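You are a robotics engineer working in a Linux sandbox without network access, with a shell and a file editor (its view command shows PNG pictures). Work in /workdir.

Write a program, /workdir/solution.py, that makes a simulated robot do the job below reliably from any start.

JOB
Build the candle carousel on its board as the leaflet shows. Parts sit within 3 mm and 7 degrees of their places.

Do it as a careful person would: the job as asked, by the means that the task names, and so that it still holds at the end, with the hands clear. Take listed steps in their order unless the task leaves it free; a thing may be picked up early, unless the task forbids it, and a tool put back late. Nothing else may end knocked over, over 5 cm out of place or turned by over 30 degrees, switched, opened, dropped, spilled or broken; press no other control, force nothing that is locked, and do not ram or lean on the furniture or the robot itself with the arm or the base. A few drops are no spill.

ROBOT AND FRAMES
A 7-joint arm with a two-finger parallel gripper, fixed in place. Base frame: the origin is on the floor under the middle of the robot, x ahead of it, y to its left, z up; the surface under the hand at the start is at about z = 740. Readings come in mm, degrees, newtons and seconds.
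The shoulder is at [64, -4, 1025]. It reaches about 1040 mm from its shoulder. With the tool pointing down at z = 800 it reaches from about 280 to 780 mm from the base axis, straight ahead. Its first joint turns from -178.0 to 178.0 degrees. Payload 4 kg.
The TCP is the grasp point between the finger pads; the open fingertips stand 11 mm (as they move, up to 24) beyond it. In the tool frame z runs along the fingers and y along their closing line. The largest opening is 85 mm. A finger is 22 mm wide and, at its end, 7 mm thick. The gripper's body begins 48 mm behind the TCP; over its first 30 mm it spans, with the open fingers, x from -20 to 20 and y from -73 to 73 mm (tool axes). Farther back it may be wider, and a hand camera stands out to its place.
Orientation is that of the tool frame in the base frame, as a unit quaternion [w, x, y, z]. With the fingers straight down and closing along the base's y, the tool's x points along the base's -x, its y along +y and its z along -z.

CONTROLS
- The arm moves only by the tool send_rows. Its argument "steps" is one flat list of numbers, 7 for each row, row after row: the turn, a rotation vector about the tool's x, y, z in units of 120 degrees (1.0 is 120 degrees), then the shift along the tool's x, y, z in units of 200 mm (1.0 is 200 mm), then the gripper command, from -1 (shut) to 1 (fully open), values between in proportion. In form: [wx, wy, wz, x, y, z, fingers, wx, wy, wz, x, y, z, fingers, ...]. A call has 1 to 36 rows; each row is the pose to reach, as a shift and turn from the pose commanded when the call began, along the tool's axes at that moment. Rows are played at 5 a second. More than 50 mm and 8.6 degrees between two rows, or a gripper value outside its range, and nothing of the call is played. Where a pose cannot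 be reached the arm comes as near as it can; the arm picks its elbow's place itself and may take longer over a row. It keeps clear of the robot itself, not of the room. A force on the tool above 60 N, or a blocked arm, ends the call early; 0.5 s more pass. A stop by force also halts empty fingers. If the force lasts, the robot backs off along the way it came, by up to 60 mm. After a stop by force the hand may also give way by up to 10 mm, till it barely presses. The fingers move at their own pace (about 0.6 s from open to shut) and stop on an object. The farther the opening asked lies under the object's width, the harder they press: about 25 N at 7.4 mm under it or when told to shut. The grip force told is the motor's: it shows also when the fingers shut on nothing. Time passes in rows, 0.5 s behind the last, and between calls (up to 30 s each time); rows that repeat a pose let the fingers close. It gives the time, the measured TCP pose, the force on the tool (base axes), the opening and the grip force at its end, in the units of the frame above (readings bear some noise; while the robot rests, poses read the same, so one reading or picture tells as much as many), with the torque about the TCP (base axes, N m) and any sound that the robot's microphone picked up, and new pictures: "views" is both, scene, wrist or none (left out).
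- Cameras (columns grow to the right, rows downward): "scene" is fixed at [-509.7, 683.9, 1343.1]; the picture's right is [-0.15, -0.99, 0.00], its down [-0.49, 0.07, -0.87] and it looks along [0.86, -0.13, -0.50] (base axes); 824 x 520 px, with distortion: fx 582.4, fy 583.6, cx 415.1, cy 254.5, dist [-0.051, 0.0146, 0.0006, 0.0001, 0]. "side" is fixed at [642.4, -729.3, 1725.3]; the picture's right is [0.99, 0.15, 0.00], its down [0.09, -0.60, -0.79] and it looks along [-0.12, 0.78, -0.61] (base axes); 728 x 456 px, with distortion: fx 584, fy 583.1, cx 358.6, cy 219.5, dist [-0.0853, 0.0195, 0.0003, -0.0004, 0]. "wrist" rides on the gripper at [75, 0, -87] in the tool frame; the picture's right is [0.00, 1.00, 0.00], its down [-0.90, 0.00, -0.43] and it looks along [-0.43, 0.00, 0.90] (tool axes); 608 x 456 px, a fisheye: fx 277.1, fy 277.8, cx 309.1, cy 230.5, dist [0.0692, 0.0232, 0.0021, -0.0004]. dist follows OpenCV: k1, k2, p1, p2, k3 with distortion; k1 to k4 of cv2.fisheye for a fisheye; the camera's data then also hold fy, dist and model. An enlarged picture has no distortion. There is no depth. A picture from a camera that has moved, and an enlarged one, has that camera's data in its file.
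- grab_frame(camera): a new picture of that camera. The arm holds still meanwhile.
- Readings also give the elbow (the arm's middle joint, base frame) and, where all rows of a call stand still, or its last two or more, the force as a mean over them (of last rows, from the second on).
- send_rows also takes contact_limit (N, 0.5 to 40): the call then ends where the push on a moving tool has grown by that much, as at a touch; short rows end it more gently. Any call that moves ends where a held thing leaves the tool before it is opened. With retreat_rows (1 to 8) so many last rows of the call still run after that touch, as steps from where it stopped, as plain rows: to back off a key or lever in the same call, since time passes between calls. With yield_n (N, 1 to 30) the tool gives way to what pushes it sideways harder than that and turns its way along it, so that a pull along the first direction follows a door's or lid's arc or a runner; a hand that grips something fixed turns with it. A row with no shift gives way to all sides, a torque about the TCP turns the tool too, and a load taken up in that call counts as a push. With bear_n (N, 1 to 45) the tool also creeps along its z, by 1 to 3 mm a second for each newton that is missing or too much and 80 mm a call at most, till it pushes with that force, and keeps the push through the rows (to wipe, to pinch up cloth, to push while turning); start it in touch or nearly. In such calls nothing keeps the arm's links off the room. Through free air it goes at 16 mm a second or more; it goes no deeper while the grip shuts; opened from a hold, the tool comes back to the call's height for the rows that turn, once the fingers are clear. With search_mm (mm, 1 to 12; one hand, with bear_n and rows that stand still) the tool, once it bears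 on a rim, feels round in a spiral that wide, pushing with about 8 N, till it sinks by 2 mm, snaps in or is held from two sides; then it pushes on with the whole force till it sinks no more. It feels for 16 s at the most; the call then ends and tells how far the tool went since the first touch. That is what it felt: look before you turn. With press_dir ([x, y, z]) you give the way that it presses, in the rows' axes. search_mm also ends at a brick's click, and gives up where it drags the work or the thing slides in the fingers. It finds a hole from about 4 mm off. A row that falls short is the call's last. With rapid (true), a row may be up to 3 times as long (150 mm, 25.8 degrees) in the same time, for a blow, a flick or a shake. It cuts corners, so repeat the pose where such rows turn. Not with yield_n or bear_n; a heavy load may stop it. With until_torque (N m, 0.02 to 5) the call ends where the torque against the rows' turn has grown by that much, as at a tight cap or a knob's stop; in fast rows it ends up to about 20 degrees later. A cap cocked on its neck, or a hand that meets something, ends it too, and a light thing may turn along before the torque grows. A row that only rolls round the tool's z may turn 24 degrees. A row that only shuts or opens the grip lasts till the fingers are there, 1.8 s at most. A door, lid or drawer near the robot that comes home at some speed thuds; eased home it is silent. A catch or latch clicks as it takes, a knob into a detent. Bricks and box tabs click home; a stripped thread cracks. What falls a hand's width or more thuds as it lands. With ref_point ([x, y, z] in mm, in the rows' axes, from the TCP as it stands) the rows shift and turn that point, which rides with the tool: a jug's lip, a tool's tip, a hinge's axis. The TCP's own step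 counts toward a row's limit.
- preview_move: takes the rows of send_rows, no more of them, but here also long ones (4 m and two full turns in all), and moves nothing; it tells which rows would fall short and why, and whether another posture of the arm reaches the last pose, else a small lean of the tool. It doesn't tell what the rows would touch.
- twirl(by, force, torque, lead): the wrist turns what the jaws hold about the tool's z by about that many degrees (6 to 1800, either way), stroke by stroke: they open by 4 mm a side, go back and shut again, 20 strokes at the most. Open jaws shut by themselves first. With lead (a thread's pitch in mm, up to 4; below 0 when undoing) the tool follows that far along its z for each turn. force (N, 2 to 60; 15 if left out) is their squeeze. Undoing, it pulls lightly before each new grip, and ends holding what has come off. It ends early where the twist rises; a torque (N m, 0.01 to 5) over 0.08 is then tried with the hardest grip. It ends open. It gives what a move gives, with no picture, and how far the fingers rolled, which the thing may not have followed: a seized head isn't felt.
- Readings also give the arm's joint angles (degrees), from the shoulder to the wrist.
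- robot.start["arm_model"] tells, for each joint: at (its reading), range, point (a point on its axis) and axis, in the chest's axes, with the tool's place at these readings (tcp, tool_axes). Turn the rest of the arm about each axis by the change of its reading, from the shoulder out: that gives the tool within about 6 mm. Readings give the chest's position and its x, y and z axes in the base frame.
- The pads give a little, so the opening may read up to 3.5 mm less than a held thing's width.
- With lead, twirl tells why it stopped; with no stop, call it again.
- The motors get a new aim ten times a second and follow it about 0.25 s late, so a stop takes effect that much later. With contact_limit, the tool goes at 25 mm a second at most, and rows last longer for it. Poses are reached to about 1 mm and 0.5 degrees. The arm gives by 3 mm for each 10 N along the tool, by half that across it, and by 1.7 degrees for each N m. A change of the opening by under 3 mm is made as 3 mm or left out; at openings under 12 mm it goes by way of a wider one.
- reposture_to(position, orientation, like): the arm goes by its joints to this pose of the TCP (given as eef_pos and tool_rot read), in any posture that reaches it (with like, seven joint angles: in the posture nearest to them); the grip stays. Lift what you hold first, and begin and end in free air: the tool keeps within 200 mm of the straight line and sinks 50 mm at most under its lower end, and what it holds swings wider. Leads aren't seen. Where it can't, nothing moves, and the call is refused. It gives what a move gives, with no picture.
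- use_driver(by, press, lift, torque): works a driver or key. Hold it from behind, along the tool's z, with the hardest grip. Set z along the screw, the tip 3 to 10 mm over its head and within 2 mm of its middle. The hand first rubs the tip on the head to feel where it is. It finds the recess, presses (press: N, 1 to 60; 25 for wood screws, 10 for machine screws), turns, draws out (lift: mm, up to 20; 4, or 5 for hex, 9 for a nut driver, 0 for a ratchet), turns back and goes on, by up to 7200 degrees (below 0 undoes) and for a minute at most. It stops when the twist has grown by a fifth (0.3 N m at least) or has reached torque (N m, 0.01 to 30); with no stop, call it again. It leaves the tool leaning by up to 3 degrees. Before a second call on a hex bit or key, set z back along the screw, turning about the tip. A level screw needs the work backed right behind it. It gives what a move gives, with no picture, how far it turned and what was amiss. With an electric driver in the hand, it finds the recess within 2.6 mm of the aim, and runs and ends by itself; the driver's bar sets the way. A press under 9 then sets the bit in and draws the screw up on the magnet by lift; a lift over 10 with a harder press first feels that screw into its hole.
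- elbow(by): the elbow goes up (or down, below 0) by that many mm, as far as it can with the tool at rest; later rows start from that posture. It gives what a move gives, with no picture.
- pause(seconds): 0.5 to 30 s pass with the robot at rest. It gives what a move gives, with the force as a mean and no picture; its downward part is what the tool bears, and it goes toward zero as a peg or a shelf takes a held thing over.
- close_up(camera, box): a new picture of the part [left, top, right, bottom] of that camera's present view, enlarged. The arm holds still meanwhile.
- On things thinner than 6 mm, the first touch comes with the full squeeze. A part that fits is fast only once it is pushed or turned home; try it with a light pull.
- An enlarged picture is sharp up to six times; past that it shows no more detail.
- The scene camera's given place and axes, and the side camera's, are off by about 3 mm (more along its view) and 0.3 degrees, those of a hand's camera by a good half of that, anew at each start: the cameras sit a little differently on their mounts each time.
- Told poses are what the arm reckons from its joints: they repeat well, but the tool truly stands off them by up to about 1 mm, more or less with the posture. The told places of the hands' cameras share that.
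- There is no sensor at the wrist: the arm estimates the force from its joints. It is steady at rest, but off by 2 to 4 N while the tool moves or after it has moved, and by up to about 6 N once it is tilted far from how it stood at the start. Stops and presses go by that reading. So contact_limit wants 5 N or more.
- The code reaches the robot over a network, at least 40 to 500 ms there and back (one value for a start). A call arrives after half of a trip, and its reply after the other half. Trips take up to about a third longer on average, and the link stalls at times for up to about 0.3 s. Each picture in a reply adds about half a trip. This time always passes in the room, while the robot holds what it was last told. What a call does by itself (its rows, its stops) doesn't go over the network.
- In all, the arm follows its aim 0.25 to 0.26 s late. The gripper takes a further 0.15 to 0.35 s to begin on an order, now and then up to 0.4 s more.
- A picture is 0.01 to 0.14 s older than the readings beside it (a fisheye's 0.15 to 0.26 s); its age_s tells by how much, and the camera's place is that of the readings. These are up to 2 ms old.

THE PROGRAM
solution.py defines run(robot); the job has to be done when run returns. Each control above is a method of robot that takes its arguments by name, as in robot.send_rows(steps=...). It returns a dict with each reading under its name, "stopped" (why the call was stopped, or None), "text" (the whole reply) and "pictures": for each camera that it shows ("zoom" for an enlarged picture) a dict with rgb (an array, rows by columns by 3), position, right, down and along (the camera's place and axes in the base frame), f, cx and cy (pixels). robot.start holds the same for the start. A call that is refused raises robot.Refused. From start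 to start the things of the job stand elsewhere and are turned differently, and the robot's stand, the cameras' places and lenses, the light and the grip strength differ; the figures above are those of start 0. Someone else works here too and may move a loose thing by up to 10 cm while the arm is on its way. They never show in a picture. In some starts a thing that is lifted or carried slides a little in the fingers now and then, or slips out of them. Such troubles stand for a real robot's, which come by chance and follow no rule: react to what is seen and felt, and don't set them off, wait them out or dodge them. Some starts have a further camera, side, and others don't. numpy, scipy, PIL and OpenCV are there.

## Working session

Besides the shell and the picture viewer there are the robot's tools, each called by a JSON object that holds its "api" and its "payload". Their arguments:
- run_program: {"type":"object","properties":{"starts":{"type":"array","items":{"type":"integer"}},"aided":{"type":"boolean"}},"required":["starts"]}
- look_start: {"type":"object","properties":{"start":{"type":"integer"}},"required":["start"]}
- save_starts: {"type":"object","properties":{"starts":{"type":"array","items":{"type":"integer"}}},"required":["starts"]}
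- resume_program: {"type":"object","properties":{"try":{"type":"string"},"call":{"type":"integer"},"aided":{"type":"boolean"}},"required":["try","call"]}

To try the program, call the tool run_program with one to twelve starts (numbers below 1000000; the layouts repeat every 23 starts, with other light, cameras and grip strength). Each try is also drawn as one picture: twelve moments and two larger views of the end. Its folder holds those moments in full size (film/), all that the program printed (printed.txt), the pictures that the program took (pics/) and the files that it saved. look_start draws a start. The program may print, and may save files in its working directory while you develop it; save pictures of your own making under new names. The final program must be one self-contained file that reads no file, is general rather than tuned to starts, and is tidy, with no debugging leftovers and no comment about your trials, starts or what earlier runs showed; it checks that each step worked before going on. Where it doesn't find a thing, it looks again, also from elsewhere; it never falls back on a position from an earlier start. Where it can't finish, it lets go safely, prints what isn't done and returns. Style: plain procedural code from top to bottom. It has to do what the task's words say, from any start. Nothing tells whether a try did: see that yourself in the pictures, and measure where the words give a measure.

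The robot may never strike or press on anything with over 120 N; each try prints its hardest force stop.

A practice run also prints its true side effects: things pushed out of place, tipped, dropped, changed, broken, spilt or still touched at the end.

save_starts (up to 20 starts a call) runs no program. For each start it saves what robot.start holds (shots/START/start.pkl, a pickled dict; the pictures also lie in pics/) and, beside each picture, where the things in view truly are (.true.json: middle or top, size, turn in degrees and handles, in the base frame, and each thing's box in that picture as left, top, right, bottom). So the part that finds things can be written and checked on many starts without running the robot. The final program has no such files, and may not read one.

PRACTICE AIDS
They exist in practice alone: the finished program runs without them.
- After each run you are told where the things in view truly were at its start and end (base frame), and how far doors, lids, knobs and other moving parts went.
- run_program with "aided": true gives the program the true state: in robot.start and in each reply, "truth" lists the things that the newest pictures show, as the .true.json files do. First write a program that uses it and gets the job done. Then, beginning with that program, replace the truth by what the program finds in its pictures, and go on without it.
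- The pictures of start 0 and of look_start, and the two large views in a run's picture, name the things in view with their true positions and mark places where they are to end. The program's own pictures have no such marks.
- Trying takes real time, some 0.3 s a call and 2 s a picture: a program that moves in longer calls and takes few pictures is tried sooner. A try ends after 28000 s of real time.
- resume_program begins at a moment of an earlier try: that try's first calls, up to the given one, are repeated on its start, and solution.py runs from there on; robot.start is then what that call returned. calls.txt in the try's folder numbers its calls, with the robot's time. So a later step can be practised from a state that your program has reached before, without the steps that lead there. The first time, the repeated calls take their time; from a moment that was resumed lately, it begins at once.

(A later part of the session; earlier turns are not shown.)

```bash
cd /workdir && wc -l src/*.py && ls runs | tail -15
```

```text
    87 src/a_math.py
   141 src/b_shape.py
   133 src/c_parts.py
   450 src/d_vision.py
   136 src/e_arm.py
   412 src/f_plan.py
   306 src/g_look.py
   569 src/h_act.py
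  2234 total
014_start39
014_start40
014_start42
015_start46
015_start47
015_start49
015_start51
015_start52
015_start53
015_start55
015_start56
015_start58
015_start59
015_start61
015_start64
```

```bash
cd /workdir && cat src/h_act.py
```

```text
# ---------------------------------------------------------------- the seats

def list_seats():
    """The places of the parts in the leaflet's order, each relative to the part that carries it.
    pins: the seats whose parts can't be taken out while this one is filled."""
    seats = []

    def add(name, on, T, pins=()):
        seats.append(dict(kind=S["kinds"][name], on=on, T=T, pins=[on, *pins], thing=None, goes=0))
        return seats[-1]
    for x, y in ((50, 50), (-50, 50), (-50, -50), (50, -50)):
        add("tealight", None, shift(x, y, -6))
    turntable = add("turntable", None, shift(0, 0, -10) @ turn("z", 30))
    for a in (0, 120, 240):
        add("tree", turntable, turn("z", a) @ shift(30.8, 0, 17))
    beam = add("beam", None, shift(0, 0, 115), [add("post", None, shift(x, 0, -13)) for x in (66, -66)])
    hub = add("hub", add("spindle", beam, shift(0, 0, -97), [turntable]), shift(0, 0, 148))
    for a in (0, 180, 60, 240, 120, 300):
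        add("vane", hub, turn("z", a) @ shift(21, 0, 16))
    return seats


def drawn_at(seat):
    """The part's pose as the leaflet shows it."""
    return (drawn_at(seat["on"]) if seat["on"] else S["base"]["T"]) @ seat["T"]


def carrier(seat):
    return seat["on"]["thing"] if seat["on"] else S["base"]


def goal_of(seat):
    """The part's pose on its carrier as that really stands."""
    if carrier(seat) is None:
        return drawn_at(seat)
    T = carrier(seat)["T"] @ seat["T"]
    if seat["kind"]["name"] == "hub":
        T = alike(S["kinds"]["spindle"], T, drawn_at(seat))
    return T


def alike(kind, T, wanted):
    """Of the poses that look the same as T, the one nearest to the wanted."""
    if not kind["count"]:
        return T @ turn("z", heading((inverse(T) @ wanted)[:3, 0]))
    return min(T @ likenesses(kind), key=lambda A: apart(A, wanted)[1])


def riders_of(thing):
    return [seat["thing"] for seat in S["seats"] if seat["thing"] and carrier(seat) is thing]


def stand_at(thing, T):
    """Notes a new pose of a built-in part, and of all that it carries."""
    for rider in riders_of(thing):
        stand_at(rider, T @ inverse(thing["T"]) @ rider["T"])
    thing["T"] = T


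def built_in(*but):
    return [t for t in others(*but) if t["seat"] or t is S["held"]]


def measure_turn(thing, views, but):
    """Fits how the turntable or the hub is turned, going by its holes and by the parts that stand in them."""
    kind, T = thing["kind"], thing["T"]
    seats = [s for s in S["seats"] if carrier(s) is thing and s is not but]
    riders = [s for s in seats if s["thing"]]
    cover = built_in(thing, *[s["thing"] for s in riders])
    whole = dict(shape=mounted(kind["shape"], [(s["kind"]["shape"], s["T"]) for s in riders]))

    def turned(T):
        return fit(whole, T, views, cover, 4.0, (0.2, 0.2, 0.1, 0.1, 0.1, 5), 0.2, 700, about=T[:3, 3])
    T, share = turned(T if riders else turned_to_marks(kind, T, views, cover))
    if riders and (share < 0.4 or (len(views) > 2 and but is None)):
        span = 180 if len(views) > 1 else 24
        best = max((turned(T @ turn("z", a)) for a in range(-span, span + 1, 12)), key=lambda result: result[1])
        log("   scanned", share, best[1], heading((inverse(T) @ best[0])[:3, 0]))  # DBG
        T, share = best if best[1] > share + 0.06 else (T, share)
    log("   turn share", share, "by", heading((inverse(thing["T"]) @ T)[:3, 0]))  # DBG
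    degrees = heading((inverse(thing["T"]) @ T)[:3, 0])
    if share > (0.3 if abs(degrees) < 1.5 else 0.5):
        stand_at(thing, thing["T"] @ turn("z", degrees))


def measure_built(thing, views, but=None):
    """Fits a part that carries others, since it may have turned or shifted; the part in the seat
    named last is not relied on. Gives the share of the outline that fits."""
    kind, before = thing["kind"], thing["T"]
    give = np.array({"base": (1, 1, 0.3, 0.01, 0.01, 1), "spindle": (1, 1, 0.3, 0.6, 0.6, 0.1),
                     "beam": (1, 1, 0.3, 0.1, 0.1, 1)}.get(kind["name"], (1, 1, 0.2, 0.5, 0.5, 0.01)))
    T, share = fit(kind, before, views, built_in(thing), 3.0, give, 0.1, 260)
    if share < 0.55:
        T, share = max((T, share), fit(kind, before, views, built_in(thing), 10.0, give * [5, 5, 1, 1, 1, 3], 0.1, 260),
                       key=lambda result: result[1])
    if kind["count"] > 2 and share > 0.25:
        stand_at(thing, T)
        measure_turn(thing, views, but)
        T, share = fit(kind, thing["T"], views, built_in(thing), 1.5, give, 0.1, 400)
    log("built", kind["name"], "share", share, "moved", T[:3, 3] - before[:3, 3], np.degrees(rotvec(T[:3, :3] @ before[:3, :3].T)), "yaw", heading((inverse(S["board"]) @ T)[:3, 0]), "at", on_board(T[:3, 3]), "tilt", angle(T[:3, 2], UP))  # DBG
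    keep("built", views, built_in(thing) + [dict(kind=kind, T=T, score=share)])  # DBG
    stand_at(thing, T if share > 0.4 else before)
    return share


def stands_in(seat, T, depth=3.0):
    """Whether a part at this pose is in the seat, no higher over its place than depth. What the posts carry may lean."""
    kind = seat["kind"]
    goal, point = alike(kind, goal_of(seat), T), kind["shape"]["middle"] * (kind["name"] != "vane")
    off, sway = apply(T, point) - apply(goal, point), 12 if kind["name"] in ("beam", "spindle", "hub") else 4
    log("   stands", off, "tilt", angle(T[:3, 2], goal[:3, 2]))  # DBG
    return np.hypot(*off[:2]) < sway and -3 < off[2] < depth and angle(T[:3, 2], goal[:3, 2]) < 6.5


def seen_seated(seat, views):
    """Fits the part in its seat. Gives its pose, and a word for what the views show:
    right, wrong, gone or unclear."""
    kind, thing = seat["kind"], seat["thing"]
    if seat["on"] and seat["on"]["kind"]["count"] > 2:
        measure_built(carrier(seat), views, seat)
    if kind["count"] > 2:
        measure_built(thing, views, seat)
    T, share = fit(kind, thing["T"], views, others(thing), 4.0, (2, 2, 2, 4, 4, 4), 0.4)
    painted = filled(kind, T, views, others(thing))
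    log("seated", kind["name"], "share", share, "painted", painted, "yaw", heading((inverse(drawn_at(seat)) @ T)[:3, 0]))  # DBG
    keep("seated", views, others(thing) + [dict(kind=kind, T=T, score=share)])  # DBG
    if share * min(painted / 0.7, 1) > 0.5:
        return T, "right" if stands_in(seat, T) else "wrong"
    return T, "gone" if painted < 0.3 or (painted < 0.55 and share < 0.45) else "unclear"


def check_seat(seat, views):
    """Looks at a part in its seat, from more sides while in doubt; frees the seat where it is not in."""
    thing, kind, close = seat["thing"], seat["kind"], views * (len(views) == 1)
    points = cloud_of(thing)
    T, word = seen_seated(seat, views)
    if any(s["thing"] and any(pinned is seat for pinned in s["pins"]) for s in S["seats"]):
        return True
    while word != "right" and len(close) < 3:
        travel(viewpoint(points, 160 + kind["shape"]["radius"], [camera(v)[:3, 3] for v in close], thing, 40.0))
        close.append(close_view(points, 16))
        T, word = seen_seated(seat, close)
    if word == "unclear":
        found = max((judged(kind, A, close, others(thing), 10.0) for A in [T] + rivals(thing, close)), key=lambda t: t["score"])
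        if found["score"] > 0.7 and gap(kind, found["T"], thing["T"]) > 8:
            T, word = found["T"], "wrong"
    if word in ("wrong", "gone"):
        seat["thing"] = None
        thing.update(seat=None, T=T, score=0.6)
    if word == "gone":
        lose(thing)
    return seat["thing"] is not None


# ---------------------------------------------------------------- taking and setting down

HOME = 2.0  # a part that stands no higher than this over its place is in


def let_go(width):
    """Opens the fingers and draws them back."""
    thing = S["held"]
    if thing:
        thing["T"], S["held"] = S["tool"] @ S["grip"], None
    set_fingers(width, 3)
    move(S["aim"] @ shift(0, 0, -BACK), 10, rest=2)


def grasp(thing, plan, views):
    """Shuts the fingers on the part as planned, after a last look. Gives the part's pose in the tool's frame."""
    kind, width = thing["kind"], plan["width"]
    held_at = inverse(thing["T"]) @ plan["tool"]
    log("plan", kind["name"], plan["cost"], plan["parts"], "spare", plan["spare"], "tilts", angle(plan["tool"][:3, 2], -UP), angle(plan["place"][:3, 2], -UP), "tcp in part", plan["G"][:3, 3])  # DBG
    S["width"] = width + plan["spare"]
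    S["shunned"].append(plan["tool"])
    travel(plan["tool"] @ shift(0, 0, -BACK))
    view = close_view(cloud_of(thing), 14)
    painted = filled(kind, thing["T"], [view], others(thing))
    T, share = fit(kind, thing["T"], views + [view], others(thing), 2.5)
    T, share = fit(kind, T, [view], others(thing), 1.5, (0.5, 0.5, 0.3, 0.3, 0.3, 0.5), 0.1)
    log("last look", kind["name"], "painted", painted, "share", share, "moved", gap(kind, thing["T"], T))  # DBG
    keep("last", [view], others(thing) + [dict(kind=kind, T=T, score=share)])  # DBG
    if share < 0.4 or (painted < 0.5 and share < 0.7):
        raise Trouble(f"the {kind['name']} is not seen where it was")
    stand_at(thing, T)
    start, there = S["aim"], T @ held_at
    move(aim_for(there @ shift(0, 0, 8 - BACK)), 8, rest=1)
    if not move(aim_for(there), 5, rest=1, contact_limit=10) and apart(S["tool"], there)[0] > 2.0:
        move(start, 8)
        raise Trouble(f"the hand met something at the {kind['name']}")
    set_fingers(width - kind.get("squeeze", width), 3)
    if hand_empty() or not -4.0 < S["reading"]["opening"] - width < 3.0:
        let_go(width + plan["spare"] + 4)
        raise Trouble(f"the fingers missed the {kind['name']}")
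    S["shunned"].pop()
    return moved(inverse(plan["G"]), (inverse(S["tool"]) @ there)[:3, 3] * [1, 0, 1])


def pick(thing, plan, views):
    """Takes the part as planned and lifts it clear."""
    S["grip"] = grasp(thing, plan, views)
    S["held"], S["hold"], S["came from"], thing["kind"]["lifted"] = thing, plan["width"], thing["T"], True
    if not move(moved(S["aim"], 30 * UP), 6, rest=2):
        check_hold()
        raise Trouble(f"the {thing['kind']['name']} could not be lifted")
    measure_held()


def drag(thing):
    """Draws a part that the fingers can't get round a little way toward open ground."""
    plan = plan_drag(thing)
    if plan is None:
        raise Trouble(f"the hand can't get at the {thing['kind']['name']}")
    T, way = plan
    log("drag", thing["kind"]["name"], on_board(T[:3, 3]), way @ S["board"][:3, :3], "tilt", angle(T[:3, 2], -UP))  # DBG
    S["width"] = 0.0
    travel(moved(T, 20 * UP))
    move(aim_for(moved(T, 5 * UP)), 5, rest=1)
    move(moved(S["aim"], -8 * UP), 1.5, rest=1, contact_limit=6)
    move(moved(S["aim"], (S["tool"][2, 3] - S["aim"][2, 3] - 1.5) * UP), 2, rest=1)
    move(moved(S["aim"], way), 3, rest=1, contact_limit=20)
    move(moved(S["aim"], 22 * UP), 5, rest=1)
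    thing["T"] = moved(thing["T"], 0.6 * way)


def place_for(targets, rise):
    """The best of the targets for the part as it is held: the part's pose and the spare opening."""
    poses, extra = spread_out(S["held"]["kind"], targets)
    near, grip = obstacles(others(S["held"]), *[T[:3, 3] for T, _ in targets]), dict(G=inverse(S["grip"]), width=S["hold"])
    stand = best_stand(S["held"]["kind"], grip, poses, extra, near, rise, PLACE_TILT + 8)
    return stand and (poses[stand[1]], stand[2])


def tool_with(T, height=0.0):
    """The tool pose that puts the held part so high over the pose T."""
    return moved(T, height * UP) @ inverse(S["grip"])


def height_over(T):
    return (S["tool"] @ S["grip"])[2, 3] - T[2, 3]


def line_up(T, heights):
    """Goes down in steps, each of which trims the held part's place over the pose T."""
    for k, height in enumerate(heights):
        tool = tool_with(T, height)
        move(between(moved(S["aim"], (tool - S["tool"])[2, 3] * UP), aim_for(tool), 0.6 if k else 1.0), 4, rest=2)
        log("   lined up", (S["tool"] @ S["grip"])[:2, 3] - T[:2, 3])  # DBG


def lower(T, height, speed, limit):
    """Goes straight down till the held part stands that high over T or meets something."""
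    free = move(moved(S["aim"], (height - height_over(T)) * UP), speed, rest=1, contact_limit=limit)
    check_hold()
    return free


def lay_down(targets):
    """Lays the held part down at one of the targets."""
    place = place_for(targets, 30.0) if targets else None
    if not place:
        return False
    T, spare = place
    travel(tool_with(T, 25))
    measure_held()
    line_up(T, [20])
    if not (lower(T, 5, 4, 9.0) and lower(T, -0.5, 1.5, 6.0)) and height_over(T) > 4:
        S["blocked"].append(apply(T, S["held"]["kind"]["cloud"]))
        move(moved(S["aim"], 30 * UP), 8, rest=1)
        raise Trouble(f"something lies where the {S['held']['kind']['name']} was to be laid")
    log("laid", S["held"]["kind"]["name"], height_over(T))  # DBG
    let_go(S["hold"] + spare)
    return True


def lookout(hover, thing):
    """The tool pose near hover from which the camera sees the thing best, past the hand and the part in it."""
    points = cloud_of(thing)
    points = points[points[:, 2] > points[:, 2].max() - 55]
    points = points[::len(points) // 150 + 1]
    near, load = obstacles(others(S["held"]), hover[:3, 3]), present_load()
    least = min(room_at(hover, load, near) - 1, 8.0)

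    def shown(T):
        view = dict(S["lens"], told=T @ S["eye"], tool=T, opening=S["hold"])
        return in_sight(view, points, [dict(S["held"], T=T @ S["grip"])]).mean()
    if shown(hover) > 0.32:
        return hover
    asides = [moved(hover, 42 * turn("z", a)[:3, 0] + 8 * UP) for a in range(0, 360, 30)]
    asides = [T for T in asides if ease(T) > 0 and all(room_at(between(hover, T, s), load, near) > least for s in (0.4, 0.7, 1))]
    log("   lookout", shown(hover), [round(shown(T), 2) for T in asides])  # DBG
    return max([hover] + asides, key=lambda T: shown(T) + 0.12 * (T is hover))


def hover_over(seat):
    """Brings the held part over its seat and measures both. Gives the part's goal and the spare opening."""
    kind = seat["kind"]
    height = kind["sink"] + {"tree": 36.0, "vane": 24.0}.get(kind["name"], 15.0)
    for _ in range(4):
        place = place_for([(goal_of(seat), 0.0)], height)
        if not place:
            raise Trouble(f"no room to set the {kind['name']} in as it is held")
        planned, spare = place
        hover, grip = tool_with(planned, height), S["grip"]
        aside = lookout(hover, carrier(seat))
        travel(aside)
        check_hold()
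        S["held"]["T"] = S["tool"] @ S["grip"]
        if measure_built(carrier(seat), [close_view(cloud_of(carrier(seat)), 16)]) < 0.4:
            S["unsure"] = True
        if aside is not hover:
            move(hover, 12, rest=2)
        if not measure_held():
            travel(moved(hover, 50 * UP + 50 * unit((hover[:3, 3] - S["board"][:3, 3] + 1) * [1, 1, 0])))
            if not measure_held():
                raise Trouble(f"the {kind['name']} sits badly in the fingers")
            continue
        goal = alike(kind, goal_of(seat), planned)
        if gap(kind, goal, planned) < 8 and gap(kind, grip, S["grip"]) < 12:
            return alike(kind, goal, S["tool"] @ S["grip"]), spare
    raise Trouble(f"the {kind['name']} could not be lined up with its seat")


def press_in(seat, goal, aside, limit):
    """Lowers the held part into its seat, so far aside of it (along and across the hand).
    Gives how far it stays short, and lifts it again where it isn't home."""
    sink, across = seat["kind"]["sink"], unit(S["tool"][:3, 1] * [1, 1, 0])
    goal = moved(goal, aside[0] * np.cross(across, UP) + aside[1] * across)
    line_up(goal, [sink + 10, sink + 6, sink + 3])
    if sink < 50 or (lower(goal, sink - 8, 1.5, limit) and lower(goal, 30, 5, limit)):
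        lower(goal, -2, 1.5, limit)
    short = height_over(goal)
    log("insert", seat["kind"]["name"], aside, "height", height_over(goal), "force", S["reading"]["wrist_force"], "side", ((S["tool"] @ S["grip"])[:2, 3] - goal[:2, 3]))  # DBG
    if short > HOME:
        move(moved(S["aim"], (sink + 15 - short) * UP), 5, rest=2)
    return short


def insert(seat):
    """Sets the held part into its seat, lets go of it and checks it."""
    thing, kind = S["held"], seat["kind"]
    short, grips = np.inf, []
    for aside in ((0, 0), (0, 0), (0, 0), (1.5, 0), (-1.5, 0), (0, 1.5), (0, -1.5)):
        goal, spare = hover_over(seat)
        grips.append(S["grip"])
        if len(grips) > 2 and angle(grips[0][:3, 2], S["grip"][:3, 2]) > 8:
            raise Trouble(f"the {kind['name']} has turned in the fingers")
        short = press_in(seat, goal, aside, 15.0 if short < 0.3 * kind["sink"] else 8.0)
        if short <= HOME:
            break
    else:
        raise Trouble(f"the {kind['name']} does not go into its seat")
    let_go(S["hold"] + spare)
    thing["seat"], seat["thing"] = seat, thing
    thing["T"] = alike(kind, goal_of(seat), drawn_at(seat))
    points = np.vstack([cloud_of(t) for t in [thing] + [carrier(seat)] * (kind["name"] in ("tree", "vane"))])
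    if not check_seat(seat, [close_view(points, 16)]):
        S["unsure"] = True
        raise Trouble(f"the {kind['name']} does not sit right")
    S["unsure"] |= all(s["thing"] for s in S["seats"])


def off_true(seat):
    """By what turn about its axis and by what shift the turntable or the hub would come to the leaflet's pose."""
    T = seat["thing"]["T"]
    wanted = alike(seat["kind"], drawn_at(seat), T)
    return wrap(heading(wanted[:3, 0]) - heading(T[:3, 0])), (wanted[:3, 3] - T[:3, 3]) * [1, 1, 0]


def crooked():
    """The seats of the turntable and, once all vanes balance it, the hub, where these need setting straight."""
    done = all(s["thing"] for s in S["seats"])
    return [s for s in S["seats"] if s["thing"] and s["kind"]["count"] > 2 and s["goes"] < 8
            and (done or s["kind"]["name"] == "turntable")
            and (abs(off_true(s)[0]) > {"hub": 2.0}.get(s["kind"]["name"], 3.5) or np.linalg.norm(off_true(s)[1]) > 2.0)]


def straighten(seat):
    """Turns and shifts the turntable or the hub to the leaflet's pose, holding it or a part that stands in it."""
    thing, views = seat["thing"], []
    for _ in range(2):
        travel(viewpoint(cloud_of(thing), 220, [camera(v)[:3, 3] for v in views], thing, 25.0))
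        views.append(close_view(cloud_of(thing), 30))
    measure_built(thing, views)
    if not any(s is seat for s in crooked()):
        return
    (degrees, by), centre = off_true(seat), thing["T"][:3, 3]
    log("straighten", thing["kind"]["name"], degrees, by)  # DBG
    upright = pose(turn("z", degrees)[:3, :3] @ swing(thing["T"][:3, 2], UP))
    steps = [shift(*(centre + share * by)) @ between(np.eye(4), upright, min(share, 1)) @ shift(*-centre)
             for share in (*np.linspace(0, 1, 9), 1.25, 1)]
    near = obstacles(others(thing, *riders_of(thing)), centre)
    for handle in [thing] + riders_of(thing):
        plan = plan_move(handle, [(handle["T"], 0.0)], others(handle))
        if plan and all(ease(D @ plan["tool"]) > 0 and room_at(D @ plan["tool"], load_of(plan["width"], spare=plan["spare"]), near) > 2
                        for D in steps):
            grasp(handle, plan, views)
            play(paced([D @ S["aim"] for D in steps], 2.0, 3.0) + [steps[-1] @ S["aim"]] * 2, contact_limit=15)
            let_go(plan["width"] + plan["spare"])
            stand_at(thing, steps[-1] @ thing["T"])
            S["unsure"] = True
            return
    seat["goes"] = 8
    raise Trouble(f"no grip to set the {thing['kind']['name']} straight")


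def free_seats(kind):
    return [seat for seat in S["seats"] if seat["kind"] is kind and not seat["thing"]]


def goals_for(kind):
    """The goals (pose, cost) of the free seats for a kind of part; the first comes cheapest."""
    return [(goal_of(seat), 2.0 * (k > 0)) for k, seat in enumerate(free_seats(kind))]


def shift_part(thing, views):
    """Lays a part down elsewhere, where it is out of the way and can be taken for its seat."""
    for targets in ways_on(thing) if can_take(thing, others(thing)) else []:
        plan = plan_move(thing, targets, others(thing))
        if plan:
            pick(thing, plan, views)
            if not lay_down(targets):
                raise Trouble(f"no room to lay the {thing['kind']['name']} down")
            return True
    return False


def work_on(seat):
    """One step toward filling a seat: finding a part, clearing the way, turning the part or setting it in.
    Parts near the base come first, since the carousel grows over them."""
    kind = seat["kind"]
    if not loose(kind):
        seat["goes"] += 3
        survey()
        return
    thing = min(loose(kind), key=lambda t: (t["tries"] // 3, bool(in_the_way(kind, t["T"], t)), t["score"] < 0.55,
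                                            kind["name"] == "tree" and t["T"][2, 2] > 0.7,
                                            np.linalg.norm(on_board(middle_of(t))[:2])))
    thing["tries"] += 1
    cover = in_the_way(kind, thing["T"], thing) + in_the_way(kind, goal_of(seat), thing)
    if cover and shift_part(cover[0], inspect(cover[0])):
        return
    views = inspect(thing)
    for home in free_seats(kind):
        if stands_in(home, thing["T"], HOME):
            home["thing"], S["unsure"] = thing, True
            thing.update(seat=home, T=alike(kind, thing["T"], drawn_at(home)))
            log("FELL IN", kind["name"])  # DBG
            return
    goals = [(T, cost + 30.0 * bool(cost and in_the_way(kind, T, thing))) for T, cost in goals_for(kind)]
    plan = plan_move(thing, goals, others(thing), kind["sink"] + 15.0)
    if plan:
        pick(thing, plan, views)
        insert(free_seats(kind)[plan["target"]])
    elif not shift_part(thing, views):
        near = sorted((cKDTree(cloud_of(t)).query(middle_of(thing))[0], k, t) for k, t in enumerate(loose()) if t is not thing)
        near = [t for distance, _, t in near if distance < 130] * (not can_take(thing, others(thing)))
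        near = [t for t in near if can_take(thing, others(thing, t))] or near * can_take(thing, others(thing, *near))
        if not any(shift_part(t, inspect(t)) for t in near):
            drag(thing)


def recover():
    """After trouble: notes a lost part, or lays down the one that is still held."""
    thing = S["held"]
    thing["T"] = S["tool"] @ S["grip"]
    if hand_empty():
        S["held"], S["unsure"] = None, True
        lose(thing)
        set_fingers(40)
        return
    places = free_places(thing) + [(S["came from"], 2.0)]
    places += [(T, cost + 8.0) for T, cost in free_places(thing, [pose(thing["T"][:3, :3])])]
    if not any(lay_down([(moved(T, height * UP), cost) for T, cost in places]) for height in (0, 5, 12)):
        raise Trouble(f"no place to lay the {thing['kind']['name']} down")


def give_up_hold():
    """Lowers what is held till it rests on something, and lets go."""
    move(moved(S["aim"], (TABLE_TOP + S["board"][2, 3] - S["tool"][2, 3]) * UP), 4, contact_limit=6)
    let_go(S["hold"] + 8)
    S["unsure"] = True


def review():
    """Looks at all that is built from three sides and frees the seats whose parts are not in."""
    S["reviews"] += 1
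    S["unsure"] = S["reviews"] < 3
    built = [seat for seat in S["seats"] if seat["thing"]]
    points, views = np.vstack([cloud_of(S["base"])] + [cloud_of(seat["thing"]) for seat in built]), []
    for _ in range(3 * bool(built)):
        travel(viewpoint(points, 200 + 0.7 * np.ptp(points[:, 2]), [camera(v)[:3, 3] for v in views], lean=45.0))
        views.append(close_view(points))
    for thing in [S["base"]] * bool(built) + [seat["thing"] for seat in built if seat["kind"]["count"] > 2]:
        measure_built(thing, views)
    for seat in reversed(built):
        check_seat(seat, views)
    S["unsure"], S["reviews"] = False, 0


def build():
    """Fills the seats in their order. Stops at a seat that takes too many goes."""
    failures = 0
    for _ in range(250):
        seat = next((s for s in S["seats"] if not s["thing"]), None)
        try:
            if S["held"]:
                recover() if failures < 3 or hand_empty() else give_up_hold()
            elif S["lost"]:
                kind, point = S["lost"].pop()
                if lacking(kind):
                    search_near(kind, point)
            elif S["unsure"]:
                review()
            elif crooked():
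                seat = crooked()[0]
                seat["goes"] += 1
                straighten(seat)
            elif seat is None or seat["goes"] >= 16:
                return
            else:
                seat["goes"] += 1
                log("=== seat", seat["kind"]["name"], "go", seat["goes"], "t", S["reading"]["time"], "cpu", time.process_time())  # DBG
                work_on(seat)
        except (Trouble, S["robot"].Refused, ValueError) as trouble:
            if isinstance(trouble, ValueError): log(traceback.format_exc())  # DBG
            print(f"At {S['reading']['time']:.0f} s: {trouble}.")
            log("TROUBLE", trouble)  # DBG
            S["troubles"] = S.get("troubles", 0) + 1  # DBG
            if S["troubles"] >= MOST_TROUBLES: return  # DBG
        failures = failures + 1 if S["held"] else 0


def prepare(robot):
    S.clear()
    S.update(robot=robot, mount=np.eye(4), grey=np.float32([180] * 3), width=85.0, held=None, table=740.0,
             offset=np.zeros(3), room=np.zeros((0, 3)), lost=[], struck=[], blocked=[], shunned=[], surveys=0, reviews=0, unsure=False)
    take_reading(robot.start)
    S["aim"], S["lens"] = S["tool"], wide_view(robot.start)
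    S["eye"] = inverse(S["tool"]) @ S["lens"]["told"]
    corners = np.array([(x * BOARD[0], y * BOARD[1], BOARD_TOP) for x, y in ((1, 1), (-1, 1), (-1, -1), (1, -1))])
    S["rim"] = np.vstack([line_points(a, b, 4.0) for a, b in zip(corners, np.roll(corners, 1, axis=0))])
    learn_arm()
    describe_kit()
    S["seats"] = list_seats()


def withdraw():
    """Leaves the hand empty and well above the work."""
    if S["held"]:
        give_up_hold()
    travel(viewpoint(S["board"][None, :3, 3], 450, least=S["board"][2, 3] + 300))


def run(robot):
    prepare(robot)
    try:
        find_base()
        survey()
        if any(lacking(seat["kind"]) for seat in S["seats"]):
            survey()
        build()
        withdraw()
    except (Trouble, robot.Refused) as trouble:
        print(f"Stopped: {trouble}.")
    missing = [seat["kind"]["name"] for seat in S["seats"] if not seat["thing"]]
    print("Not done: " + ", ".join(missing) if missing else "The carousel is built.")
```

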